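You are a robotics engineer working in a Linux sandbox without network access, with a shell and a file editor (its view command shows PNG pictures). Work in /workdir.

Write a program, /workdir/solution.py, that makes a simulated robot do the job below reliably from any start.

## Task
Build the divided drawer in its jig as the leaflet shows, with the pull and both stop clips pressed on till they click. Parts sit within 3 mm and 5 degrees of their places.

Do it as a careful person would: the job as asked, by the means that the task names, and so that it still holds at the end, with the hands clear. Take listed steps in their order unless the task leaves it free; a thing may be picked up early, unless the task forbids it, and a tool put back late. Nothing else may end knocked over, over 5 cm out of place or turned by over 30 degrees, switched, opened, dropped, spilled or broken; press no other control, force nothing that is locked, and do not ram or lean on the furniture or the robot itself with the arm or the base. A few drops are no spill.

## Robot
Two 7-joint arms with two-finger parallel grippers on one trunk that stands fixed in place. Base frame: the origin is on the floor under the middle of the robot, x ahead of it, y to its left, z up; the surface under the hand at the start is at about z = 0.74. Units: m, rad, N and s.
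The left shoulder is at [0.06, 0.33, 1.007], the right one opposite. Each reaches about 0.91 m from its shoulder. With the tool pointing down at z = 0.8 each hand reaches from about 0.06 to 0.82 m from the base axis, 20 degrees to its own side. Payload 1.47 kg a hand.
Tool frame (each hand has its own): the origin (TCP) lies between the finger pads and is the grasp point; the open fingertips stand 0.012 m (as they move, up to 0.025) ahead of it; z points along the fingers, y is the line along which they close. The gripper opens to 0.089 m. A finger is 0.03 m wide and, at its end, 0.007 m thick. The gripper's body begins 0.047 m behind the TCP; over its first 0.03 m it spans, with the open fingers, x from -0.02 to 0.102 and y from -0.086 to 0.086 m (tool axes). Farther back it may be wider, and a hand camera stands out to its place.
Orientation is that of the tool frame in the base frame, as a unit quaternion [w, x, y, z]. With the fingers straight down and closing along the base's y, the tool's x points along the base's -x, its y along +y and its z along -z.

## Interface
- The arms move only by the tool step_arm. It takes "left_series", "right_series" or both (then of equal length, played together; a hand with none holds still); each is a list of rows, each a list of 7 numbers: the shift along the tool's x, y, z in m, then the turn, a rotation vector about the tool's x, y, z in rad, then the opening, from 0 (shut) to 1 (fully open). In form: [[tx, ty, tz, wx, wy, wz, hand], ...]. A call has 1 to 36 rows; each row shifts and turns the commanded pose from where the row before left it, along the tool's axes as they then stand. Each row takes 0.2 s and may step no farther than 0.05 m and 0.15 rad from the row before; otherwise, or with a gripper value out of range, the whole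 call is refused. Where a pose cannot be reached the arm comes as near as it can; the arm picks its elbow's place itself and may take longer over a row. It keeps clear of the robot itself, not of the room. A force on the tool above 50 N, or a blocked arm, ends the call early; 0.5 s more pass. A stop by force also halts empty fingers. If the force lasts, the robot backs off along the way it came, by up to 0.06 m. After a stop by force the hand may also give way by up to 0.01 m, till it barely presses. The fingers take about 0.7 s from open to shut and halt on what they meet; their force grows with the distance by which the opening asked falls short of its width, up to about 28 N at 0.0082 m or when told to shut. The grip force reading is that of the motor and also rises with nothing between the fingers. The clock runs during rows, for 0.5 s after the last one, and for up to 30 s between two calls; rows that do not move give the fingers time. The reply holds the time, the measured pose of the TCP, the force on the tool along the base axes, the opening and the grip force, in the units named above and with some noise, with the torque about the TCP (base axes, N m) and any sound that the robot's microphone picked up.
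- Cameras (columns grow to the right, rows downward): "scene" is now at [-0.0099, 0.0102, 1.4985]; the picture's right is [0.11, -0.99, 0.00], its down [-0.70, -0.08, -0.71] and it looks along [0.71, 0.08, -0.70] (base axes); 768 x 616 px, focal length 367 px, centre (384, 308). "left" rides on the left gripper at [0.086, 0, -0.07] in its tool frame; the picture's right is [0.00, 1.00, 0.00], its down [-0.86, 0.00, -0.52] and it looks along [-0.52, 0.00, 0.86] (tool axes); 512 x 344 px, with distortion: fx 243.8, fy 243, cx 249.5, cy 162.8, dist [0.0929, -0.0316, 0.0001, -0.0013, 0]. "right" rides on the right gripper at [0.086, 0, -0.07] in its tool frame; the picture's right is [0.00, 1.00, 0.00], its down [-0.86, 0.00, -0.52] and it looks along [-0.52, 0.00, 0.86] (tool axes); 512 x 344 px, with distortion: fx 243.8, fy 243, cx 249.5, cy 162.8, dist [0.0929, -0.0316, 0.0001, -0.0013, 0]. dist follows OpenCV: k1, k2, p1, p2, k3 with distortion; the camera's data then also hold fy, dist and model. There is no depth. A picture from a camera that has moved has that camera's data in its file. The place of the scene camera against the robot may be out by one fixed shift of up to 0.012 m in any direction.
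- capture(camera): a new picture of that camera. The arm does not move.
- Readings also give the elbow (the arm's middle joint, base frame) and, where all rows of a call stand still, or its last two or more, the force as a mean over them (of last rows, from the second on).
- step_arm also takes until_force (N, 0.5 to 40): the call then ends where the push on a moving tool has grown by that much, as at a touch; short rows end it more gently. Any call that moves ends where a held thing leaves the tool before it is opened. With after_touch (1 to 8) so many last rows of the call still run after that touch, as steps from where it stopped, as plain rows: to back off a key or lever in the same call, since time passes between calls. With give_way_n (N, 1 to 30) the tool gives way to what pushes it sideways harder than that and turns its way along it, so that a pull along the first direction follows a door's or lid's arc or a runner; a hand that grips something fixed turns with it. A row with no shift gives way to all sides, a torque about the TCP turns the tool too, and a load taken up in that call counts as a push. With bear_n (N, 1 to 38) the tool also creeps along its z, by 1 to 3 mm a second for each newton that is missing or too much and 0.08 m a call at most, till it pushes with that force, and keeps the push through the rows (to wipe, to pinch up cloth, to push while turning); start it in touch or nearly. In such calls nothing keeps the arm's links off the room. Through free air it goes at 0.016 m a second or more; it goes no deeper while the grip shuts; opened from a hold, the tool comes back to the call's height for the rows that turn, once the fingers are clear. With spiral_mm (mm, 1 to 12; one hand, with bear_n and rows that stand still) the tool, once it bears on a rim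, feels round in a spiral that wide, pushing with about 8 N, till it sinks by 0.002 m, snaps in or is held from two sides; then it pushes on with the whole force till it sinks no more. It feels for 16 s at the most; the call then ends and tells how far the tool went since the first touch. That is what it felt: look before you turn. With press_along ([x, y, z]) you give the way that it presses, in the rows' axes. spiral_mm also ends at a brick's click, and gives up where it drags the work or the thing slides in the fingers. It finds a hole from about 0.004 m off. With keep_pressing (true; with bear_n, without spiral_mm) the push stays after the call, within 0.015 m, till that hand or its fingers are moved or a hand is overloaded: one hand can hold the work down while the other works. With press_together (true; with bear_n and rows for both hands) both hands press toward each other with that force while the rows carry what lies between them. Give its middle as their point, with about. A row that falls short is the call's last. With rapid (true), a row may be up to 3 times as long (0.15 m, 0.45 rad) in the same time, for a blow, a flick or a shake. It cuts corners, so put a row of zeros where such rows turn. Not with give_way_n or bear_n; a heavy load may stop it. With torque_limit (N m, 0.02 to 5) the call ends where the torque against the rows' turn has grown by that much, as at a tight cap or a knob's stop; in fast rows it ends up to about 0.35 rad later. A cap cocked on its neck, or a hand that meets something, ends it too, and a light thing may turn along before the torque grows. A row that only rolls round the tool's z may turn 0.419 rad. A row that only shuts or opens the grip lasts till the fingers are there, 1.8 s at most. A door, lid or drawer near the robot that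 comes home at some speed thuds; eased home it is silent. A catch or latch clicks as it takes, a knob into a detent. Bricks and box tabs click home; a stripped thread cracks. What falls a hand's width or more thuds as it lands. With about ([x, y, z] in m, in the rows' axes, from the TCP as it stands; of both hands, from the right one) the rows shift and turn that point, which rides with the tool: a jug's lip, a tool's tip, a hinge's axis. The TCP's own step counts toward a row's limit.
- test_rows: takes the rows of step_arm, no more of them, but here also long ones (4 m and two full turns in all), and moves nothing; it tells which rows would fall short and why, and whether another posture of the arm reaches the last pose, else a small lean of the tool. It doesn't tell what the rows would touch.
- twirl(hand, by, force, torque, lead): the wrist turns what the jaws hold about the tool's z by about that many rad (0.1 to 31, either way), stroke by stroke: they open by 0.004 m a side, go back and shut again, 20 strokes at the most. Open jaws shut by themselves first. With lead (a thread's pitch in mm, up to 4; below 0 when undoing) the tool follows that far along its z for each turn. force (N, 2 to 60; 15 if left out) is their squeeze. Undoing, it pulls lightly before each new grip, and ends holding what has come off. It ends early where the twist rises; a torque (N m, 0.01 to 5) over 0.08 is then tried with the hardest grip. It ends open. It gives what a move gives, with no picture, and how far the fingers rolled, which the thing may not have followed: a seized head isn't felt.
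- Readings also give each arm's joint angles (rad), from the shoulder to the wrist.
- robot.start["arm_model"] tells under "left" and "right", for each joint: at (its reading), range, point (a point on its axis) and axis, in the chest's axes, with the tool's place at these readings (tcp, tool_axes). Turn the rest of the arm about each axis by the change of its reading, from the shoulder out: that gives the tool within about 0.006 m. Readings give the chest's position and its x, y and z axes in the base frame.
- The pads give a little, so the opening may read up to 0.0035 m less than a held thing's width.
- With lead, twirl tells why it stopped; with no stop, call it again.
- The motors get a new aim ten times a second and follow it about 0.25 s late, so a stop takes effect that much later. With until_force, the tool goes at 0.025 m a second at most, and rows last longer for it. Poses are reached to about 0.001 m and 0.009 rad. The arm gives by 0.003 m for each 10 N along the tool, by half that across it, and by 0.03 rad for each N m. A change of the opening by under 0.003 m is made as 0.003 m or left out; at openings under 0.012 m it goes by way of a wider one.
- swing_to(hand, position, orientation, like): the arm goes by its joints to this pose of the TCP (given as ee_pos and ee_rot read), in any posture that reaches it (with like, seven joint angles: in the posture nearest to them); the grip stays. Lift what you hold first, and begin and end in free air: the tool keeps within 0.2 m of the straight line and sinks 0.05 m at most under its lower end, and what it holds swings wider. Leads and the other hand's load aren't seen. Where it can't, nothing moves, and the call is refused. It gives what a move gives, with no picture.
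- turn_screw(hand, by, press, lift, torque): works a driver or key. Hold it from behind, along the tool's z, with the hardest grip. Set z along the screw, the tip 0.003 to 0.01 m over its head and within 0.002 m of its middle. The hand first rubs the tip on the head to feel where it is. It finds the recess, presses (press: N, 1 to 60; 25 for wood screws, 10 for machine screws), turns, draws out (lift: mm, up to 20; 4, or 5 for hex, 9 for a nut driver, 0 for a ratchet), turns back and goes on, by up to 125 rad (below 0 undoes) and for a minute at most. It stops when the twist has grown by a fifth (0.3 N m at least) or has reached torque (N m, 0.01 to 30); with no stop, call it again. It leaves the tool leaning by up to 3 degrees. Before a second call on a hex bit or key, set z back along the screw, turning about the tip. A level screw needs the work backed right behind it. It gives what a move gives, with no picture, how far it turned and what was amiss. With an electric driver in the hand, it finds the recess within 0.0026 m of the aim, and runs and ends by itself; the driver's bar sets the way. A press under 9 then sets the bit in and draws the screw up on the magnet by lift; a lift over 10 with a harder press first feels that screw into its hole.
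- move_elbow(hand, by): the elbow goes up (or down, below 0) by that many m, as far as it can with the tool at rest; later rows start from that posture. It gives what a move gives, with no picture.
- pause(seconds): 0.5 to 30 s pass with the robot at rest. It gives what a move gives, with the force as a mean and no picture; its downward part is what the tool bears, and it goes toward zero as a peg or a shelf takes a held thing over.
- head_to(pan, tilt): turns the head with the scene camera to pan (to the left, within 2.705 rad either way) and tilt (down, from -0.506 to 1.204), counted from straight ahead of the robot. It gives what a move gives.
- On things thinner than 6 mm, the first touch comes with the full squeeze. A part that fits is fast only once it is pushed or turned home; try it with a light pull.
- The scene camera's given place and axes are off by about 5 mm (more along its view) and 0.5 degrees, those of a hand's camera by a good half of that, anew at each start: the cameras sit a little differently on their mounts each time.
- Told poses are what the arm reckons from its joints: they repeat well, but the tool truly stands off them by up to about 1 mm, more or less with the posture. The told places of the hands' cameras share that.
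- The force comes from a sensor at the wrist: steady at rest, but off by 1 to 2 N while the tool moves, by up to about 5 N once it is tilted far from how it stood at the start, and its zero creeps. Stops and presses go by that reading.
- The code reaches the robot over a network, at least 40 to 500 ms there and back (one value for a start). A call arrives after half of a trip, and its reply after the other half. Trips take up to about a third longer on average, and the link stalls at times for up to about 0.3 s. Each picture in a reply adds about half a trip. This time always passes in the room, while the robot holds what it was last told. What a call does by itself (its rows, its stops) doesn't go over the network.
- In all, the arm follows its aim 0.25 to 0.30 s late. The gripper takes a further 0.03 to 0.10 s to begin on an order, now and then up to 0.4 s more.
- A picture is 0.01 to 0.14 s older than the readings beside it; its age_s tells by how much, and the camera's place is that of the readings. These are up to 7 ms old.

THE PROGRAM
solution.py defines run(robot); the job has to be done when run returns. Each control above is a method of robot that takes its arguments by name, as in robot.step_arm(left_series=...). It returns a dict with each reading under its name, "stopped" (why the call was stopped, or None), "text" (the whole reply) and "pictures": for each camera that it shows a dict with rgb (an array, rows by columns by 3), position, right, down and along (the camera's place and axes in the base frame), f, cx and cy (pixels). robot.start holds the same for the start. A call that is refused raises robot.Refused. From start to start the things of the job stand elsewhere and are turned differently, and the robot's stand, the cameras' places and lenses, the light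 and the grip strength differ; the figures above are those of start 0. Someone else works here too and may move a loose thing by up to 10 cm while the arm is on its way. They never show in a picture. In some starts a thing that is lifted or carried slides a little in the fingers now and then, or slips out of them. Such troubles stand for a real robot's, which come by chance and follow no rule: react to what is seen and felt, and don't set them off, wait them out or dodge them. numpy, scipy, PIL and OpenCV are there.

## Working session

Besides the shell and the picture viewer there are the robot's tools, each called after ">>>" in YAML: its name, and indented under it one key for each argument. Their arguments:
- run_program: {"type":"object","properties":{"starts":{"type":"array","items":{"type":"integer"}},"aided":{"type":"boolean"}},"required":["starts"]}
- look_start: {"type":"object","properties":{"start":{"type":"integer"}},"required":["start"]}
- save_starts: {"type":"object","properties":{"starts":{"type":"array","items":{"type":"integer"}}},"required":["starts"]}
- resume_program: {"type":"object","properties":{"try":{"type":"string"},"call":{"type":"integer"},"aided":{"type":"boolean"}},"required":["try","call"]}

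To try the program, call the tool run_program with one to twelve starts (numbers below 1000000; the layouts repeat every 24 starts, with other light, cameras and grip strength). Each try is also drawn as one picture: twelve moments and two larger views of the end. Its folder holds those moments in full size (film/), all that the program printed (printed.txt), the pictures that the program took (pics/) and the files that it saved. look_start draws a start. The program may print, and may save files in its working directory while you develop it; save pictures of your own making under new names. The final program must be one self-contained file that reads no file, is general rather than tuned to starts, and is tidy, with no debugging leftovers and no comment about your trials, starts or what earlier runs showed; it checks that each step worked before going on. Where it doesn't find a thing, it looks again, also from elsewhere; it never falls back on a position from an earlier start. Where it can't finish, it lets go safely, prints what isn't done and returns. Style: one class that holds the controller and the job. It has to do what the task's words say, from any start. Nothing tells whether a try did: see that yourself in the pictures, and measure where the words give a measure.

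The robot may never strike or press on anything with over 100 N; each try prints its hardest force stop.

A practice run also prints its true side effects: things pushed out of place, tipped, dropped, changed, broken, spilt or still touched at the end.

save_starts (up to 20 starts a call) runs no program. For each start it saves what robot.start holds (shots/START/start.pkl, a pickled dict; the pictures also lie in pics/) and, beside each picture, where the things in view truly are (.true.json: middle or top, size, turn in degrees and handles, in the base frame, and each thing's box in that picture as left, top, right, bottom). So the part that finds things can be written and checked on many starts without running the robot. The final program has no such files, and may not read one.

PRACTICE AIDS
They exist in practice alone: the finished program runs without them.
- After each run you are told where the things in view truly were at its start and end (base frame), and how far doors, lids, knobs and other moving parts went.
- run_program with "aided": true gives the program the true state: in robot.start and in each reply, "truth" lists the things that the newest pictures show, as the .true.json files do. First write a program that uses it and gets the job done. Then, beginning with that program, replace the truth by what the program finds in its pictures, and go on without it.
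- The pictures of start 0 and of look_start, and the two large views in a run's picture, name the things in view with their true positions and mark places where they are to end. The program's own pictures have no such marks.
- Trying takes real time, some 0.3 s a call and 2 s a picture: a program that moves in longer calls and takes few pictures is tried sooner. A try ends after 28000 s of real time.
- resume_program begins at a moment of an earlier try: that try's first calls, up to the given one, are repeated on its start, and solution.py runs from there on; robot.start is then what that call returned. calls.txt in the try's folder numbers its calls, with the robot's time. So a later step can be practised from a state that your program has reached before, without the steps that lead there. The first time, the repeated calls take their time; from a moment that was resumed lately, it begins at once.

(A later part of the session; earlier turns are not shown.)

```bash
cd /workdir; cat src/e_plan*
```

```text
    # ------------------------------------------------------------------ planning

    def overhead(self, hand, tool, points):
        """A pose above the tool's, drawn in till it can be reached, that clears a whole drawer."""
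        lowest = carry(tool, points)[:, 2].min()
        pose = shift(z=max(0.0, BENCH + 0.105 - lowest)) @ tool
        inward = (self.arms[hand].shoulder - pose[:3, 3]) * [1, 1, 0]
        while self.slack(hand, pose) < 0 and norm(pose[:3, 3] - tool[:3, 3]) < 0.3:
            pose = shift(*inward / norm(inward) * 0.005) @ pose
        return pose

    def site(self, part, pose, things, rise=0.035, cost=0.0, slant=0, rest=None):
        """A pose at which a part is to be taken up or, if it has a `rest` to come to, let go."""
        itself = [] if rest is not None else [Record(name=part.name, kind=part.kind, pose=pose)]
        return Record(part=part, pose=pose, rest=rest, others=things, things=things + itself, rise=rise, cost=cost,
                      slant=slant, known={})

    def access(self, hand, grasp, site):
        """Joint angles at a site, if the hand can come down to it and go up again, loaded or not."""
        key = hand, id(grasp)
        if key not in site.known:
            site.known[key] = self.try_access(hand, grasp, site), grasp
        return site.known[key][0]

    @staticmethod
    def backed_off(tool, distance):
        """A tool pose moved up as steeply as the faces between its fingers allow."""
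        return shift(*unit([0, 0, 1] - tool[2, 1] * tool[:3, 1]) * distance) @ tool

    def try_access(self, hand, grasp, site):
        tool = site.pose @ (grasp.approach if site.rest is None else grasp.pose)
        above = self.backed_off(tool, site.rise)
        if min(self.slack(hand, tool), self.slack(hand, above)) < 0:
            return None
        opened, shut = self.hand_skin(grasp.opening), self.hand_skin(grasp.width)
        if (self.gaps(carry(tool, opened), site.things, 0.002).min() < 0.0018
                or self.gaps(carry(tool, shut), site.others, 0.002).min() < 0.0012):
            return None
        joints = self.solve(hand, tool)
        if joints is None or not self.is_clear(hand, joints, tool, opened, site.things, 0.0018):
            return None
        loaded = np.vstack([opened, carry(inv(grasp.pose), self.shapes[site.part.kind].skin)])
        top = self.overhead(hand, above, loaded)
        raised = self.solve(hand, top, joints)
        if raised is None or np.abs(raised - joints).max() > 0.9:
            return None
        for share in (0.3, 0.6, 1):
            pose = shift(*(top - above)[:3, 3] * share) @ above
            if not self.is_clear(hand, raised, pose, loaded, site.others, 0.005):
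                return None
        return joints

    def grasp_pose(self, facing, lean, offset, top, depth, width):
        """A tool pose with the camera toward `facing` and the pads `depth` below `top`, their middle at `offset`."""
        angle, tip = np.radians(abs(lean)), self.fingertip(width)
        corner = tip * np.sin(angle) - 0.0156 * np.cos(angle)
        middle = corner + (min(0.0312 * np.cos(angle), depth / np.tan(angle + 1e-9)) - depth * np.tan(angle)) / 2
        height = top - depth + tip * np.cos(angle) + 0.0156 * np.sin(angle)
        return turn("z", facing) @ shift(offset - np.sign(lean) * middle, 0, height) @ turn("y", -lean) @ turn("x", 180)

    def grasps(self, part, roll=0):
        """Ways to take a part from above as it stands, or as it lies rolled, the easiest first.

        The `final` ones suit the drawer. A rolled panel is pinched by its corners and may turn in the fingers.
        """
        outline = carry(turn("x", roll), self.shapes[part.kind].skin)
        top, leans, skews = outline[:, 2].max(), (0, 10, 20, 30, 40, 45), (0, -15, 15, -25, 25)
        # Each kind: facing, spare opening, depths (mm), leans, offsets (mm), skews, and whether it suits the drawer.
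        if part.kind in PANELS and roll:
            depths = np.minimum(np.ptp(outline[:, 2]) / MM - np.array([2.2, 4]), 36)
            kinds = [(0, 12, depths, leans, (0, 20, 40, 60, 88), (0,), False)]
        elif part.kind in PANELS:
            kinds = [(0, 16, (31, 21), leans, (0, 20, 40, 60, 88), (0,), True)]
        elif roll:
            kinds = [(90, 12, (24, 19, 14), leans, (0,), (0, -20, 20), False),
                     (0, 8, (24.5, 13), leans, (0, 4, 8, 12), (0,), False)]
        elif part.kind == "clip":
            kinds = [(90, 12, (12.2,), leans, (0,), (0,), True), (0, 12, (11,), leans, (0, 8), (0,), False)]
        else:
            depths = (30,) if part.kind == "bin" else (11.8,)
            kinds = [(facing, 14, depths, leans + (55,), (0, 12, 24), skews, False) for facing in (0, 90)]
            kinds.append((90, 14, (26, 19), leans[:-1], (0,), (0,), True) if part.kind == "bin"
                         else (0, 14, depths, leans, (0,), (0,), True))
        found = []
        for facing, spare, depths, leans, offsets, skews, final in kinds:
            for depth in depths:
                between = outline[outline[:, 2] > top - depth * MM - (0.002 if roll else 0)]
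                low, high = between.min(0), between.max(0)
                length, width = (high - low)[[1, 0] if facing else [0, 1]]
                if part.kind == "bin" and final:
                    width = PARTITION
                base = turn("x", -roll) @ shift(*(low + high)[:2] / 2)
                for flip, lean, offset, skew in itertools.product((0, 180), leans, offsets, skews):
                    if offset * MM <= max(length / 2 - 0.012, 0.012):
                        held = base @ self.grasp_pose(facing + flip, lean, -offset * MM, top, depth * MM, width)
                        cost = lean / 40 + offset / 40 + (depths[0] - depth) / 12 + abs(skew) / 10 - spare / 10
                        found.append(Record(pose=held, approach=base @ turn("z", skew) @ inv(base) @ held, width=width,
                                            opening=min(width + (spare + abs(skew) / 2) * MM, FULL_OPENING),
                                            least=0.008 if roll else width, cost=cost, final=final))
        return sorted(found, key=lambda grasp: grasp.cost)

    def free_grasps(self, part, poses):
        """Grasps across a part from any side that keep the hand off the bench at all of these poses, the best first."""
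        shape, found = self.shapes[part.kind], []
        spacing = 0.002 if part.kind in PRESS_POINTS else 0.004
        skin = self.box_skin(shape.cells, spacing)
        frames = [shift(*shape.middle) @ spin for spin in (turn("z", 90), np.eye(4), turn("x", 90))]
        for frame in frames[:2] if part.kind == "clip" else frames:
            local = carry(inv(frame), skin)
            width = np.ptp(local[:, 1])
            if width > 0.078 or max(abs((pose @ frame)[2, 1]) for pose in poses) > 0.8:
                continue
            faces = [local[side * local[:, 1] > width / 2 - MM] for side in (-1, 1)]
            for angle, flip in itertools.product(range(0, 360, 5 if len(poses) > 1 else 15), (0, 180)):
                spin = turn("y", angle) @ turn("z", flip)
                if max((pose @ frame @ spin)[2, 2] for pose in poses) < -0.35:
                    found += self.grasps_along(frame @ spin, [face @ spin[:3, :3] for face in faces], width, spacing, poses)
        return sorted(found, key=lambda grasp: grasp.cost)

    def grasps_along(self, frame, faces, width, spacing, poses):
        """Grasps with the tool turned as the frame, in which two opposite faces are given as points."""
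        points, opening = np.vstack(faces), min(width + 0.014, FULL_OPENING)
        extent = min(np.abs(points[:, 0]).max() + 0.008, 0.09)
        hand = np.vstack([self.hand_skin(opening)[::7], self.box_skin(self.finger_boxes(width), 1)])
        heights = [(carry(pose @ frame, hand)[:, 2].min() - BENCH, (pose @ frame)[2, :3]) for pose in poses]
        found = []
        for offset in np.linspace(-extent, extent, 13):
            strips = [face[np.abs(face[:, 0] - offset) < 0.0156] for face in faces]
            for depth in np.arange(0.006, 0.03, 0.002) if min(map(len, strips)) else ():
                tip = np.vstack(strips)[:, 2].min() + depth
                place = np.array([offset, 0, tip - self.fingertip(width)])
                if min(lowest + up @ place for lowest, up in heights) < 0.002:
                    continue
                pads = [strip[strip[:, 2] < tip] for strip in strips]
                area = min(len(np.unique(np.round(pad[:, ::2] / spacing), axis=0)) for pad in pads) * spacing ** 2
                if area > 6e-5:
                    pose = frame @ shift(*place)
                    lean = max(tilt(there @ pose @ turn("x", 180)) for there in poses)
                    cost = 1e-4 / area + abs(np.vstack(pads)[:, 0].mean()) / 0.04 + lean / 40
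                    found.append(Record(pose=pose, approach=pose, width=width, least=width, opening=opening, cost=cost))
        return found

    def seats(self, part, things):
        """Sites at which the part may be let go in the drawer; a far wall may be set in aslant."""
        place, rise = self.jig.pose @ part.place, part.drop + 0.008
        seats = [self.site(part, place @ turn("z", flip), things, rise, rest=place @ turn("z", flip))
                 for flip in ((0, 180) if part.kind in SYMMETRIC else (0,))]
        if part.kind == "back":
            seats += [self.site(part, place @ shift(y=0.0072) @ turn("x", -slant) @ shift(y=-0.008), things, rise,
                                1 + slant / 4, slant, place) for slant in range(4, 19, 2)]
        return seats

    def best_move(self, start, grasps, goals):
        """The cheapest choice of hand, grasp and goal that works at both ends."""
        best = None
        for grasp, goal in sorted(itertools.product(grasps, goals), key=lambda pair: pair[0].cost + pair[1].cost):
            if best and grasp.cost + goal.cost >= best.cost:
                break
            for hand in HANDS:
                if (start.known.get((hand, id(grasp)), [True])[0] is None or self.access(hand, grasp, goal) is None
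                        or self.access(hand, grasp, start) is None):
                    continue
                ends = np.array([self.access(hand, grasp, site) for site in (start, goal)])
                cost = (grasp.cost + goal.cost + 0.1 * np.ptp(ends[:, 6]) + 0.5 * np.abs(ends[:, 2]).sum()
                        + 0.6 * np.maximum(1.1 - ends[:, 3], 0).sum() + 2 * np.maximum(ends[:, 3] - 2.7, 0).sum())
                if best is None or cost < best.cost:
                    best = Record(hand=hand, grasp=grasp, start=start, goal=goal, cost=cost, act=self.put_down)
        return best

    def resting(self, kind, place, yaw, roll=0, pitch=0):
        """The pose of a part that touches the bench with its middle over a place."""
        shape = self.shapes[kind]
        pose = turn("z", yaw) @ turn("y", pitch) @ turn("x", roll) @ shift(*-shape.middle)
        return shift(place[0], place[1], BENCH - carry(pose, shape.skin)[:, 2].min()) @ pose

    def free_places(self, part, things):
        """Places on the bare bench with room for the part: roomy ones between the arms first."""
        room = min(norm(self.shapes[part.kind].size[:2]) / 2, 0.046)
        places = np.c_[self.bare[:, :2], np.full(len(self.bare), BENCH + 0.004)]
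        gaps = self.gaps(places, [thing for thing in things if thing.kind != "bench"], 0.13)
        spare = np.minimum(gaps, self.bare[:, 2]) - room
        between = (self.arms["left"].shoulder + self.arms["right"].shoulder)[:2] / 2 + [0.45, 0]
        chosen = []
        for k in np.argsort(norm(places[:, :2] - between, axis=1) - 3 * np.minimum(spare, 0.03) - 3 * gaps):
            if spare[k] > 0.005 and all(norm(places[k] - other) > 0.06 for other in chosen):
                chosen.append(places[k])
        return chosen[:60 if part.kind in PANELS else 24]

    def berths(self, part, place, things, releases):
        """Sites at a place for each way of turning the part. It is let go at each (roll, pitch); the first is its rest."""
        solids, sites = [thing for thing in things if thing.kind != "bench"], []
        for yaw in range(0, 360, 30):
            rest = self.resting(part.kind, place, yaw, *releases[0])
            ends = carry(rest, self.shapes[part.kind].skin[[0, -1]])
            if self.clearance(part.kind, rest, solids) > 0.008 and all(map(self.is_on_bench, ends)):
                sites += [self.site(part, self.resting(part.kind, place, yaw, *release), things, rest=rest,
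                                    cost=norm(np.subtract(release, releases[0])) / 15) for release in releases]
        return sites

    def usable(self, grasps, site, count):
        """The first few grasps that some hand can make at a site, no two nearly the same."""
        chosen = []
        for grasp in grasps:
            if (len(chosen) < count and all(np.abs(grasp.approach - other.approach)[:3].dot([1, 1, 1, 10]).max() > 0.05
                                            for other in chosen)
                    and any(self.access(hand, grasp, site) is not None for hand in HANDS)):
                chosen.append(grasp)
        return chosen

    def set_down(self, start, grasps, places, releases, later, onward):
        """A move to one of the places, such that `onward` finds a way on from there among the `later` things."""
        grasps = self.usable(grasps, start, 10)
        for place in places if grasps else []:
            goals, thens = [], {}
            for goal in self.berths(start.part, place, start.others, releases):
                if id(goal.rest) not in thens:
                    thens[id(goal.rest)] = onward(self.site(start.part, goal.rest, later))
                if thens[id(goal.rest)]:
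                    goal.cost += thens[id(goal.rest)].cost
                    goals.append(goal)
            move = self.best_move(start, grasps, goals)
            if move:
                return move
        return None

    def righting(self, part, pose):
        """Grasps by which one hand can stand a fallen part up, and the tilts at which it may let go."""
        roll = np.sign(pose[2, 1]) * (part.kind == "clip")
        releases = [(0, 0)] + [(roll * degrees, 0) for degrees in (20, 25) if roll]
        grasps = [grasp for release in releases
                  for grasp in self.free_grasps(part, [pose, self.resting(part.kind, pose[:2, 3], 0, *release)])]
        return sorted(grasps, key=lambda grasp: grasp.cost), releases

    def origin(self, part, pose, things):
        """The site at which a part lies, with the lift that frees it from what is around it."""
        rise = next((rise for rise in (0.035, 0.05, 0.07) if self.clearance(part.kind, shift(z=rise) @ pose, things) > 0.006), 0.09)
        return self.site(part, pose, things, rise)

    def next_move(self, part, things, later=None):
        """The part's next move: into the drawer, or else to where it can go on from, now or among `later` things."""
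        things, then = ([thing for thing in group if thing.name != part.name] for group in (things, later or things))
        start, seats, grasps = self.origin(part, part.pose, things), self.seats(part, then), self.grasps(part)
        finals = [grasp for grasp in grasps if grasp.final]
        move = tilt(part.pose) < 4 and not later and self.best_move(start, finals, seats)
        if move:
            move.act = self.seat
            return move

        def to_drawer(site):
            return self.best_move(site, finals, seats)

        places, (turning, releases) = self.free_places(part, things + then), self.righting(part, part.pose)
        return (tilt(part.pose) < 15 and self.set_down(start, grasps, places, [(0, 0)], then, to_drawer)
                or self.set_down(start, turning, places, releases, then, to_drawer)
                or part.kind in PANELS and self.passing_move(start, finals, places, to_drawer)
                or self.tumbling_move(start, places, then) or self.shoving_move(start))

    def any_grasps(self, part):
        """All ways to get hold of a part as it lies."""
        roll, pitch = attitude(part.pose)
        level = abs(pitch) < 30 and (part.kind in PANELS + ("clip",) or abs(roll) < 15)
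        return (self.grasps(part, roll * (abs(roll) > 15)) if level else []) + self.free_grasps(part, [part.pose])

    def passing_grasps(self, part, pose):
        """Grasps on a fallen panel that leave room for the other hand."""
        return [grasp for grasp in self.free_grasps(part, [pose]) if abs(grasp.pose[0, 3]) > 0.025]

    def tumbling_move(self, start, places, later):
        """A move that leaves a fallen part lying in the open, where it can be stood up."""
        part = start.part
        rests = sorted(RESTS[part.kind][1:], key=lambda rest: -self.resting(part.kind, (0, 0), 0, *rest)[2, :3] @ part.pose[2, :3])
        for rest in rests:
            pose = self.resting(part.kind, (0, 0), 0, *rest)
            onward = (self.passing_grasps(part, pose) if part.kind in PANELS else self.righting(part, pose)[0])[:12]
            grasps, releases = ((self.any_grasps(part), [rest, attitude(part.pose)]) if rest is rests[0]
                                else (self.free_grasps(part, [part.pose, pose]), [rest]))
            move = onward and self.set_down(start, grasps, places, releases, later,
                                            lambda site: next(iter(self.usable(onward, site, 1)), None))
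            if move:
                return move
        return None

    def pushers(self, part, angle):
        """Poses of the shut fingers just behind a part that is to be pushed along a heading, given as grasps."""
        way, found = turn("z", angle)[:3, 0], []
        foot = carry(part.pose, self.shapes[part.kind].skin)[:, 2].min()
        for facing, lean, height, aside in itertools.product(range(0, 360, 90), (0, 20, 35, 45), (4, 11), (0, 4, -4, 8, -8)):
            tool = (shift(*self.middle(part)[:2] + np.array([-way[1], way[0]]) * aside * MM)
                    @ self.grasp_pose(angle + facing, lean, 0, foot + height * MM, MM, 0))
            while self.gaps(carry(tool, self.hand_skin(0)), [part], 0.01).min() < 0.004:
                tool = shift(*-way * 0.003) @ tool
            pose = inv(part.pose) @ tool
            found.append(Record(pose=pose, approach=pose, width=0, opening=0, cost=lean / 40 + (height + abs(aside)) / 10))
        return found

    def shoving_move(self, start):
        """A push with the fingertips that slides a part to where a hand can get hold of it."""
        part, solids = start.part, [thing for thing in start.others if thing.kind != "bench"]
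        grasps, room = self.any_grasps(part), min(self.clearance(part.kind, part.pose, solids), 0.002) - 0.0015
        angles = np.r_[heading(part.pose) + np.arange(0, 360, 90), heading(self.jig.pose) + np.arange(0, 360, 45)]
        for distance, angle in itertools.product((0.04, 0.07, 0.11, 0.16), angles):
            way = turn("z", angle)[:3, 0] * distance
            poses = [shift(*way * share) @ part.pose for share in np.linspace(0.2, 1, 5)]
            if (self.is_on_bench(self.middle(part, poses[-1]) + unit(way) * 0.02)
                    and all(self.clearance(part.kind, pose, solids) > room for pose in poses)
                    and self.usable(grasps, self.origin(part, poses[-1], start.others), 1)):
                sites = [self.origin(part, pose, start.others) for pose in poses]
                pushers = [pusher for pusher in self.pushers(part, angle) if all(
                    self.usable([pusher], site, 1) for site in sites[:-1])]
                move = self.best_move(start, pushers, sites[-1:])
                if move:
                    move.act, move.way = None, way
                    return move
        return None

    def passing_move(self, start, finals, places, onward):
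        """A move in which one hand picks up a fallen panel, and the other takes it over and stands it on the bench."""
        part = start.part
        firsts = self.usable(self.passing_grasps(part, part.pose), start, 40)
        seconds = [grasp for grasp in finals if grasp.pose[2, 2] < -0.9]
        pairs = sorted(itertools.product(firsts, seconds), key=lambda pair: pair[0].cost + pair[1].cost)
        trees = {id(first): cKDTree(carry(first.pose, self.hand_skin(first.opening))) for first in firsts}
        berths = (goal for place in places for goal in self.berths(part, place, start.others, [(0, 0)]))
        goals = pairs and list(itertools.islice((goal for goal in berths if onward(self.site(part, goal.rest, start.others))), 40))
        for first, second in pairs:
            points = carry(second.pose, self.hand_skin(second.opening + 0.01))
            if trees[id(first)].query(points, distance_upper_bound=0.03)[0].min() < 0.03:
                continue
            for hand in (hand for hand in HANDS if self.access(hand, first, start) is not None):
                goal = next((goal for goal in goals if self.access(other_hand(hand), second, goal) is not None), None)
                meeting = goal and self.meeting(start, {hand: first, other_hand(hand): second})
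                if meeting is not None:
                    return Record(hand=hand, grasp=first, start=start, meeting=meeting, second=second, goal=goal,
                                  act=self.pass_over)
        return None

    def meeting(self, start, grasps):
        """A pose in the air at which each hand can hold a part by its grasp and draw back, or None."""
        middle = (self.arms["left"].shoulder + self.arms["right"].shoulder) / 2
        poses = [shift(*middle + [ahead, 0, 0]) @ turn("z", yaw) @ turn("x", roll)
                 for ahead in (0.4, 0.48) for yaw in (0, 180, 30, 210, -30, 150) for roll in range(0, 360, 15)]

        def awkwardness(pose):
            left, right = ((pose @ grasps[hand].pose)[:3, 2] for hand in HANDS)
            return max(left @ [0, 0.7, 0.7], right @ [0, -0.7, 0.7])

        for pose in sorted(poses, key=awkwardness)[:8]:
            tools = [(hand, pose @ grasps[hand].pose @ shift(z=-back)) for hand in HANDS for back in (0, 0.08)]
            postures = [self.solve(hand, tool) for hand, tool in tools]
            if all(joints is not None and self.is_clear(hand, joints, tool, self.hand_skin(FULL_OPENING), start.others, 0.03)
                   for (hand, tool), joints in zip(tools, postures)):
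                return pose
        return None

    def things_before(self, part):
        """The bench as it will be when a part's turn comes."""
        earlier = list(itertools.takewhile(lambda other: other is not part, self.parts))
        built = [Record(name=other.name, kind=other.kind, pose=self.jig.pose @ other.place) for other in earlier]
        return built + [thing for thing in self.things() if all(thing is not other for other in earlier)]
```

```bash
cd /workdir; cat src/f_view* src/g_fit* src/h_survey*
```

```text
    # ------------------------------------------------------------------ cameras

    @staticmethod
    def camera_pose(picture):
        pose = shift(*picture["position"])
        pose[:3, :3] = Rotation.from_matrix(np.transpose([picture[key] for key in ("right", "down", "along")])).as_matrix()
        return pose

    def see(self, camera):
        return self.make_view(camera, self.robot.capture(camera=camera)["pictures"][camera])

    def make_view(self, camera, picture):
        """A picture freed of distortion, with its camera's true pose and the pixels that no finger covers."""
        lens = np.array([[picture["f"], 0, picture["cx"]], [0, picture.get("fy", picture["f"]), picture["cy"]], [0, 0, 1]])
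        rgb, distortion = np.asarray(picture["rgb"], np.float32), np.array(picture.get("dist", np.zeros(5)), float)
        maps = cv2.initUndistortRectifyMap(lens, distortion, None, lens, rgb.shape[1::-1], cv2.CV_32FC1)
        free = cv2.remap(np.ones(rgb.shape[:2], np.uint8), *maps, cv2.INTER_NEAREST)
        view = Record(camera=camera, pose=self.camera_pose(picture) @ self.mounts[camera], lens=lens, maps={},
                      image=np.clip(cv2.remap(rgb, *maps, cv2.INTER_CUBIC, borderMode=cv2.BORDER_REPLICATE), 0, 255))
        if camera in HANDS:
            view.tool, view.opening = self.camera_pose(picture) @ inv(self.cameras[camera]), self.width(camera)
            free[self.cover(view, view.tool, self.finger_boxes(view.opening)) > 0] = 0
        view.free = cv2.erode(free, np.ones((5, 5), np.uint8), borderValue=0, borderType=cv2.BORDER_CONSTANT) > 0
        view.tints = self.tints(view)
        return view

    def tints(self, view):
        """For each colour, how likely each pixel is to have it. The bare bench sets the white balance."""
        red, green, blue = np.log(cv2.GaussianBlur(view.image, (0, 0), 0.8) + 4).transpose(2, 0, 1)
        tones = np.dstack([red - green, blue - green, np.maximum(np.maximum(red, green), blue)])
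        places = np.c_[self.bare[:, :2], np.full(len(self.bare), BENCH + MM)][self.bare[:, 2] > 0.02]
        places = places[self.pick(view.free, self.project(view, places)[0])]
        places = places[~self.hidden(view.pose[:3, 3], places, self.things())]
        if len(places) > 40 or view.camera not in self.balance:
            samples = self.pick(tones, self.project(view, places)[0]) if len(places) else tones[view.free]
            self.balance[view.camera] = np.median(samples, axis=0)
        view.tones = tones = tones - self.balance[view.camera]
        odds = {}
        for colour, (*middle, angle, along, across, bright) in COLOURS.items():
            axes = np.float32(turn("z", angle)[:3, :3] / [along, across, bright])
            odds[colour] = (1 + (((tones - np.float32(middle)) @ axes) ** 2).sum(2) / 8) ** -5.5 / (along * across * bright)
        odds["bench"] *= 3
        total = sum(odds.values()) + 0.05
        return {colour: np.float32(value / total) for colour, value in odds.items()}

    @staticmethod
    def project(view, points):
        """Pixels and depths of points."""
        local = (points - view.pose[:3, 3]) @ (view.pose[:3, :3] @ view.lens.T)
        return local[..., :2] / np.maximum(local[..., 2:], 0.005), local[..., 2]

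    @staticmethod
    def cast(view, pixels, height):
        """The points at a height that pixels show."""
        rays = np.c_[pixels, np.ones(len(pixels))] @ inv(view.lens).T @ view.pose[:3, :3].T
        return view.pose[:3, 3] + rays * (height - view.pose[2, 3]) / np.minimum(rays[:, 2:], -1e-3)

    @staticmethod
    def pick(image, pixels):
        """An image's values at the nearest pixels; those outside get the values of its border."""
        columns, rows = (np.clip(pixels[..., k] + 0.5, 0, image.shape[1 - k] - 1).astype(int) for k in (0, 1))
        return image[rows, columns]

    def cover(self, view, pose, boxes):
        """The pixels that boxes cover."""
        mask = np.zeros(view.image.shape[:2], np.uint8)
        for box in boxes:
            pixels, depths = self.project(view, carry(pose, np.array(list(itertools.product(*box.reshape(3, 2))))))
            if depths.max() > 0.02:
                cv2.fillConvexPoly(mask, cv2.convexHull(np.round(pixels * 4).astype(np.int32)), 1, shift=2)
        return mask

    def hidden(self, eye, points, things):
        """Which of the points are hidden from an eye by one of the things."""
        hidden = np.zeros(len(points), bool)
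        for thing in (thing for thing in things if thing.kind not in ("trunk", "bench")):
            shape, inward = self.shapes[thing.kind], inv(thing.pose)
            start = carry(inward, eye[None])[0]
            rays = carry(inward, points) - start + 1e-12
            rows = np.arange(len(points))
            for cells in (np.c_[shape.middle - shape.size / 2, shape.middle + shape.size / 2].reshape(1, 6), shape.cells):
                ends = (cells.reshape(-1, 3, 2) - start[:, None]) / rays[rows, None, :, None]
                enter, leave = ends.min(3).max(2), ends.max(3).min(2)
                rows = rows[((enter < leave) & (leave > 0) & (enter < 1 - 0.0006 / norm(rays[rows], axis=1)[:, None])).any(1)]
            hidden[rows] = True
        return hidden

    def viewpoints(self, hand, target, distance, count, things):
        """Tool poses from which a hand's camera sees a point, as unlike each other as may be."""
        found, skin = [], self.hand_skin(FULL_OPENING)
        for lean, facing in itertools.product((5, 20, 35, 50), range(0, 360, 30)):
            tool = turn("z", facing) @ turn("y", -lean) @ turn("x", 180)
            camera = tool @ self.cameras[hand]
            for extra in (0, 0.05, 0.1, 0.17):
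                eye = target - (distance + extra) * camera[:3, 2]
                tool[:3, 3] = eye - camera[:3, 3]
                joints, top = self.solve(hand, tool), self.overhead(hand, tool, skin)
                if (joints is not None and joints[3] < 2.7 and self.solve(hand, top, joints) is not None
                        and all(self.is_clear(hand, joints, pose, skin, things, 0.025) for pose in (tool, top))):
                    cost = lean / 400 + abs(joints[6]) / 50 + 3 * extra + 0.5 * self.hidden(eye, target[None], things)[0]
                    found.append(Record(tool=tool, joints=joints, along=camera[:3, 2], cost=cost))
                    break
        chosen = []
        while found and len(chosen) < count:
            chosen.append(max(found, key=lambda spot: -spot.cost + min(
                [0.7] + [norm(spot.along - other.along) for other in chosen])))
            found = [spot for spot in found if norm(spot.along - chosen[-1].along) > 0.15]
        return sorted(chosen, key=lambda spot: spot.joints[6])

    # ------------------------------------------------------------------ fitting shapes to pictures

    def trace(self, view, edges, spacing):
        """Points along edges, about `spacing` pixels apart in a view, and the edges' directions there."""
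        lengths = norm(edges[:, 1] - edges[:, 0], axis=1)
        counts = np.ceil(np.clip(lengths / 0.0007, 1, 200)).astype(int)
        owner = np.repeat(np.arange(len(edges)), counts)
        shares = (np.arange(len(owner)) - (np.cumsum(counts) - counts)[owner] + 0.5) / counts[owner]
        steps = ((edges[:, 1] - edges[:, 0]) / counts[:, None])[owner]
        points = edges[owner, 0] + steps * (shares * counts[owner])[:, None]
        pixels, depths = self.project(view, points)
        sizes = norm(self.project(view, points + steps)[0] - pixels, axis=1)
        inner = (0.5 - np.abs(shares - 0.5)) * counts[owner] * sizes > 1
        shown = inner & (depths > 0.03) & (np.abs(pixels / view.image.shape[1::-1] - 0.5) < 0.49).all(1)
        weights = shown * np.minimum(sizes / spacing * np.clip(60 / (sizes * counts[owner] + 1), 1, 4) ** 0.5, 1)
        chosen = np.diff(np.floor(np.cumsum(weights)), prepend=0) > 0
        return points[chosen], unit(steps[chosen])

    def outline(self, view, thing, others=(), spacing=4.0):
        """The points of a thing's edges that a view shows. Where they are its rim, it lies to their left."""
        eye = view.pose[:3, 3]
        points, along = self.trace(view, carry(thing.pose, self.shapes[thing.kind].edges), spacing)
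        facing = ~self.hidden(eye, points, [thing])
        points, along = points[facing], along[facing]
        shown = self.pick(view.free, self.project(view, points)[0]) & ~self.hidden(eye, points, others)
        points, along = points[shown], along[shown]
        across = unit(np.cross(along, points - eye)) * 0.004 * norm(points - eye, axis=1, keepdims=True)
        left, right = self.hidden(eye, eye + 9 * (np.vstack([points + across, points - across]) - eye), [thing]).reshape(2, -1)
        return Record(view=view, points=points, along=np.where(left[:, None], along, -along), rim=left != right,
                      missing=np.sum(~shown))

    def measure(self, view, points, along, reach):
        """For points on edges: how far (pixels) the picture's nearest clear edge lies to their left, how clear
        it is, and by how many pixels a shift of the point would take it to the left."""
        pixels, depths = self.project(view, points)
        ahead = unit(self.project(view, points + along * 1e-4)[0] - pixels)
        left = np.c_[ahead[:, 1], -ahead[:, 0]]
        steps = np.arange(-reach - 1, reach + 1.1, 0.5)
        grid = (pixels[:, None] + steps[:, None] * left[:, None]).astype(np.float32)
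        colours = np.mean([cv2.remap(view.image, grid + np.float32(k * ahead[:, None]), None, cv2.INTER_CUBIC)
                           for k in (-1, 0, 1)], axis=0)
        slopes = norm(colours[:, 2:] - colours[:, :-2], axis=2)
        clarity = slopes[:, 1:-1] / (colours.mean((1, 2))[:, None] + 60) * 25
        peaks = (slopes[:, 1:-1] >= slopes[:, 2:]) & (slopes[:, 1:-1] > slopes[:, :-2])
        best = np.argmax(peaks * clarity / (1 + 0.5 * clarity) * np.exp(-(steps[2:-2] / reach) ** 2), axis=1)
        rows = np.arange(len(points))
        before, peak, after = (slopes[rows, best + k] for k in range(3))
        misses = steps[best + 2] + np.clip(0.25 * (after - before) / (2 * peak - before - after + 1e-6), -0.25, 0.25)
        gains = np.c_[left, -(left * pixels).sum(1)] @ view.lens @ view.pose[:3, :3].T / depths[:, None]
        return misses, (peaks * clarity ** 2 / (1 + clarity ** 2))[rows, best], gains

    def align(self, outlines, frame, doubt, reaches=(3, 2, 1.5), play=0.0):
        """The motion that lays outlines on their pictures' edges, and the share of their points that then lie on one.

        `doubt` is how far they may be off along and about the frame's axes; each camera may be off by `play`.
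        """
        outlines = [outline for outline in outlines if len(outline.points)]
        if not outlines:
            return np.eye(4), 0.0
        scale = np.r_[doubt, np.full(3 * len(outlines), play + 1e-7)]
        state = np.zeros(len(scale))
        for reach in reaches:
            motion, shifts = nudges(frame, state[None, :6])[0], state[6:].reshape(-1, 3)
            blocks = []
            for k, outline in enumerate(outlines):
                points = carry(motion, outline.points) + shifts[k]
                misses, clarity, gains = self.measure(outline.view, points, outline.along @ motion[:3, :3].T, reach)
                slopes = np.zeros((len(points), len(outlines) + 2, 3))
                slopes[:, 0], slopes[:, 1] = gains @ frame[:3, :3], np.cross(points - frame[:3, 3], gains) @ frame[:3, :3]
                slopes[:, k + 2] = gains
                blocks.append(np.c_[misses, clarity, slopes.reshape(len(points), -1) * scale])
            table = np.vstack(blocks)
            misses, clarity, slopes = table[:, 0], table[:, 1], table[:, 2:]
            step = np.zeros(len(scale))
            for width in (reach, reach / 2, reach / 3, reach / 3):
                weights = clarity / (1 + ((misses - slopes @ step) / width) ** 2) ** 2
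                step = np.linalg.solve(slopes.T * weights @ slopes + np.eye(len(scale)),
                                       slopes.T @ (weights * misses) - state / scale)
            state += step * scale
        return nudges(frame, state[None, :6])[0], np.mean(clarity * (np.abs(misses - slopes @ step) < 0.8))

    def cues(self, view, colour, blur):
        """Maps, blurred by so many pixels, of the edges' doubled direction, and of a colour's slope and presence."""
        if "edges" not in view.maps:
            smooth = cv2.GaussianBlur(view.image, (0, 0), 0.7)
            dx, dy = cv2.Scharr(smooth, -1, 1, 0) / 32, cv2.Scharr(smooth, -1, 0, 1) / 32
            doubled = (dx * dx - dy * dy + 2j * dx * dy).sum(2)
            slope, normal = np.sqrt(np.abs(doubled)), np.exp(0.5j * np.angle(doubled))
            rows, columns = np.indices(slope.shape)
            sides = [cv2.remap(slope, np.float32(columns + k * normal.real), np.float32(rows + k * normal.imag),
                               cv2.INTER_LINEAR) for k in (-1, 1)]
            clarity = slope / (smooth.mean(2) + 60) * 40
            edges = normal ** 2 * (slope >= np.maximum(*sides)) * view.free * clarity ** 2 / (1 + clarity ** 2)
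            view.maps["edges"] = np.float32(np.dstack([edges.real, edges.imag]))
        if (colour, blur) not in view.maps:
            edges = cv2.GaussianBlur(view.maps["edges"], (0, 0), blur) * 2.5 * blur
            tint = cv2.GaussianBlur(view.tints[colour], (0, 0), blur)
            slopes = np.dstack(np.gradient(tint)[::-1]) * 2.5 * blur
            maps = np.dstack([edges / np.maximum(norm(edges, axis=2, keepdims=True), 1), slopes, tint])
            view.maps[colour, blur] = cv2.copyMakeBorder(maps[1:-1, 1:-1], 1, 1, 1, 1, cv2.BORDER_CONSTANT)
        return view.maps[colour, blur]

    def likeness(self, outlines, colour, motions, blur):
        """How well the outlines of a thing of some colour match their pictures after each of these motions."""
        total, count = np.zeros(len(motions)), 0
        for outline in outlines:
            view = outline.view
            count += np.sum(outline.rim) + 0.3 * outline.missing + 3
            pixels, ahead = (self.project(view, carry(motions, points))[0]
                             for points in (outline.points, outline.points + outline.along * 1e-4))
            dx, dy = np.moveaxis(unit(ahead - pixels), 2, 0)
            cosine, sine, right, down, tint = np.moveaxis(self.pick(self.cues(view, colour, blur), pixels), 2, 0)
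            total += (cosine * (dy * dy - dx * dx) - 2 * sine * dx * dy
                      + np.where(outline.rim, right * dy - down * dx + np.minimum(tint, 0.4), -0.25)).sum(1)
        return total / count

    def climb(self, guess, outlines, colour, doubt, blur, rounds):
        """Improves the `motion` by which a guess moves its outlines, in its `frame`, by random steps."""
        pixel = min(norm(outline.view.pose[:3, 3] - guess.frame[:3, 3]) / outline.view.lens[0, 0] for outline in outlines)
        finest = np.minimum(0.4 * blur * pixel / np.repeat([1, guess.size], 3), doubt)
        for _ in range(rounds):
            sizes = finest * (1.5 * doubt / finest) ** (self.chance.random((100, 6)) ** 2)
            steps = self.chance.normal(size=(100, 6)) * sizes * (self.chance.random((100, 6)) < 0.5)
            steps[0] = 0
            trials = guess.motion + steps
            scores = (self.likeness(outlines, colour, nudges(guess.frame, trials), blur)
                      - 0.01 * ((trials / doubt) ** 2).sum(1))
            guess.motion, guess.score = trials[np.argmax(scores)], scores.max()

    def locate(self, part, seeds, views, doubt, others, frame=None, blurs=(3, 1.5)):
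        """Guesses at a part's pose that start from seeds and match the views, the best first.

        `doubt` is how far a seed may be off, in the given frame or else in a level one at the part's middle.
        """
        shape, guesses = self.shapes[part.kind], []
        for seed in seeds:
            level = shift(*carry(seed, shape.middle[None])[0]) @ turn("z", heading(seed))
            guesses.append(Record(kind=part.kind, pose=seed, seed=seed, frame=level if frame is None else frame,
                                  motion=np.zeros(6), size=shape.size.max() / 2))
        for blur in blurs:
            for guess in guesses:
                outlines = [self.outline(view, guess, others if len(guesses) < 12 else (), 2 * blur) for view in views]
                undo = guess.seed @ inv(guess.pose)
                for outline in outlines:
                    outline.points, outline.along = carry(undo, outline.points), outline.along @ undo[:3, :3].T
                self.climb(guess, outlines, part.colour, doubt, blur, 3 if len(guesses) > 11 else 12)
                guess.pose = nudges(guess.frame, guess.motion[None])[0] @ guess.seed
            guesses = sorted(guesses, key=lambda guess: -guess.score)[:max(4, len(guesses) // 4)]
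        for guess in guesses:
            outlines = [self.outline(view, guess, others, 2) for view in views]
            guess.pose = self.align(outlines, guess.frame, doubt, (2, 1.5), MM)[0] @ guess.pose
            guess.outlines = [self.outline(view, guess, others, 2) for view in views]
            guess.score = self.likeness(guess.outlines, part.colour, np.eye(4)[None], 1.5)[0]
        return sorted(guesses, key=lambda guess: -guess.score)

    # ------------------------------------------------------------------ getting to know the bench

    def finger_outlines(self, hand, views, motion):
        """The fingers' outlines in views, all in the tool's frame, after a motion of the fingers."""
        outlines = []
        for view in views:
            own = Record(pose=inv(view.tool) @ view.pose, lens=view.lens, image=view.image, tints=view.tints, free=True, maps={})
            edges = np.array(FINGER_EDGES[int(view.opening > 0.055):]) * MM + [0, view.opening / 2, self.fingertip(view.opening)]
            points, along = self.trace(own, carry(motion, np.vstack([edges, edges[:, ::-1] * [1, -1, 1]])), 2)
            outlines.append(Record(view=own, points=points, along=along, rim=np.ones(len(points), bool), missing=0))
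        return outlines

    def calibrate(self, hand, views):
        """Finds how a hand's camera truly sits, from where it sees the fingers at several openings."""
        guess, doubt = Record(frame=np.eye(4), motion=np.zeros(6), size=0.05), spread(3, 3, 3, 0.2, 0.2, 0.2)
        outlines = self.finger_outlines(hand, views, np.eye(4))
        for blur in (4, 2):
            self.climb(guess, outlines, "finger", doubt, blur, 15)
        motion = nudges(guess.frame, guess.motion[None])[0]
        correction, share = self.align(self.finger_outlines(hand, views, motion), guess.frame, doubt)
        camera = inv(views[0].tool) @ views[0].pose
        change = inv(camera) @ inv(correction @ motion) @ camera
        self.mounts[hand] = self.mounts[hand] @ change
        for view in views:
            view.pose = view.pose @ change
        return share

    def patches(self, view, mask, height, things=()):
        """The patches of a mask that none of the things covers: their places at a height over the bench, and areas."""
        mask = np.uint8(mask & view.free)
        for thing in things:
            if thing.kind not in ("bench", "trunk"):
                mask[cv2.dilate(self.cover(view, thing.pose, self.shapes[thing.kind].cells), np.ones((3, 3))) > 0] = 0
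        count, labels, stats, middles = cv2.connectedComponentsWithStats(cv2.morphologyEx(mask, cv2.MORPH_OPEN, np.ones((3, 3))))
        found = []
        for label in range(1, count):
            place, right, down = self.cast(view, middles[label] + [[0, 0], [1, 0], [0, 1]], BENCH + height)
            found.append(Record(place=place, area=stats[label, cv2.CC_STAT_AREA] * norm(np.cross(right - place, down - place)),
                                points=self.cast(view, np.argwhere(labels == label)[:, ::-1], BENCH + height)))
        return found

    def spot_felt(self, view):
        """The pose of the jig, from the felt of the drawer's bottom that lies in it, or None."""
        felt = Record(kind="felt", colour="felt")
        for patch in self.patches(view, view.tints["felt"] > 0.5, 0.0137):
            if 0.6 < patch.area / np.prod(self.shapes["felt"].size[:2]) < 1.3:
                narrow = np.linalg.eigh(np.cov(patch.points[:, :2].T))[1][:, 0]
                seed = shift(*patch.place[:2], BENCH) @ turn("z", np.degrees(np.arctan(narrow[1] / narrow[0])))
                guess = self.locate(felt, [seed], [view], spread(10, 10, 0, 0, 0, 4), ())[0]
                if guess.score > 0.8:
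                    return guess.pose
        return None

    def spot_leaflet(self, views, near=None):
        """The pose of the leaflet, which leans back somewhere behind the jig, or None."""
        seeds = [near] if near is not None else [
            self.jig.pose @ shift(x, y) @ turn("z", yaw - 90) @ turn("x", -29)
            for x in (0.14, 0.19, 0.24, 0.29) for y in np.arange(-0.3, 0.31, 0.05) for yaw in (-12, 12)]
        guess = self.locate(Record(kind="sheet", colour="white"), seeds, views, spread(25, 25, 0, 0, 0, 10),
                            [thing for thing in self.things() if thing.kind != "leaflet"], blurs=(6, 3, 1.5))[0]
        return guess.pose if guess.score > 0.45 else None

    def measure_felt(self, views):
        """The pose of the jig from close views. The felt's rim shows best in hue alone."""
        felt = self.locate(Record(kind="felt", colour="felt"), [self.jig.pose], views, spread(15, 15, 0, 0, 0, 1), (),
                           blurs=(10, 5, 2))[0]
        if felt.score < 0.8:
            raise Setback("the drawer's bottom is not where the head saw it")
        hues = [Record(**{**vars(view), "image": 128 + 600 * view.tones[..., [0, 0, 0]]}) for view in views]
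        outlines = [self.outline(view, felt, (), 2) for view in hues]
        return self.align(outlines, felt.pose, spread(3, 3, 0, 0, 0, 0.5), (4, 4, 3), MM)[0] @ felt.pose

    def spot_panels(self, views):
        """Finds the panels, which stand in racks on both sides of the jig. Long ones are sought first."""
        for part in sorted((part for part in self.parts if part.kind in PANELS), key=lambda part: -self.shapes[part.kind].size[0]):
            guesses = []
            for side, group in views.items():
                taken = [(inv(self.jig.pose) @ thing.pose)[1, 3] for thing in self.things() if thing.kind == "rack"]
                seeds = [self.jig.pose @ shift(0, y, 0.004) for y in side * np.arange(0.2, 0.5, 0.008)
                         if all(abs(y - other) > 0.028 for other in taken)]
                guesses += self.locate(part, seeds, group, spread(15, 4, 0, 0, 0, 1), self.things())[:1]
                guesses[-1].views = group
            best = max(guesses, key=lambda guess: guess.score)
            best = self.locate(part, [best.pose, best.pose @ turn("z", 180)], best.views, spread(5, 1, 0, 0, 0, 0.5),
                               self.things(), blurs=(1.5,))[0]
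            if best.score > 0.4:
                part.pose = best.pose
                self.add_fixture("rack", best.pose)

    def map_bench(self, view):
        """Lists places on the bench's top, each with its distance from the rim, a dark line square to the jig."""
        xs, ys = np.arange(-0.6, 0.47, 0.005), np.arange(-1, 1, 0.005)
        grid = carry(self.jig.pose, np.stack(np.meshgrid(xs, ys, 0, indexing="ij"), -1)[:, :, 0])
        brightness = self.pick(view.tones[..., 2], self.project(view, grid)[0])
        along = np.percentile(brightness[:, np.abs(ys) < 0.6], 70, axis=1)
        across = np.percentile(brightness[np.abs(xs - 0.1) < 0.3], 70, axis=0)
        front = max([xs[0], *xs[(along < -0.12) & (xs < -0.13)]])
        rim = ys[across < ndimage.median_filter(across, 41) - 0.1]
        right, left = max([ys[0], *rim[rim < -0.5]]), min([ys[-1], *rim[rim > 0.5]])
        room = np.minimum.outer(np.minimum(xs - front, xs[-1] - xs), np.minimum(ys - right, left - ys)) - 0.005
        table = np.dstack([grid[..., :2], room])[::2, ::2].reshape(-1, 3)
        self.bare = table[table[:, 2] > 0]

    def correct_head(self, view):
        """Finds how the head's camera truly sits, from the things whose places the hands have measured."""
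        felt = next(thing for thing in self.fixtures if thing.kind == "felt")
        moved = self.locate(Record(kind="felt", colour="felt"), [felt.pose], [view], spread(12, 12, 12, 0, 0, 0.3), (),
                            blurs=(6, 3, 1.5))[0].pose @ inv(felt.pose)
        known = [thing for thing in self.things() if thing is felt or thing.kind in PANELS + ("bin",)]
        for reaches in ((3, 2), (1.5, 1.5)):
            change = inv(view.pose) @ inv(moved) @ view.pose
            self.mounts["scene"], view.pose = self.mounts["scene"] @ change, view.pose @ change
            outlines = [self.outline(view, thing, self.things(), 3) for thing in known]
            moved = self.align(outlines, self.jig.pose, spread(3, 3, 6, 0.4, 0.4, 0.4), reaches)[0]
```

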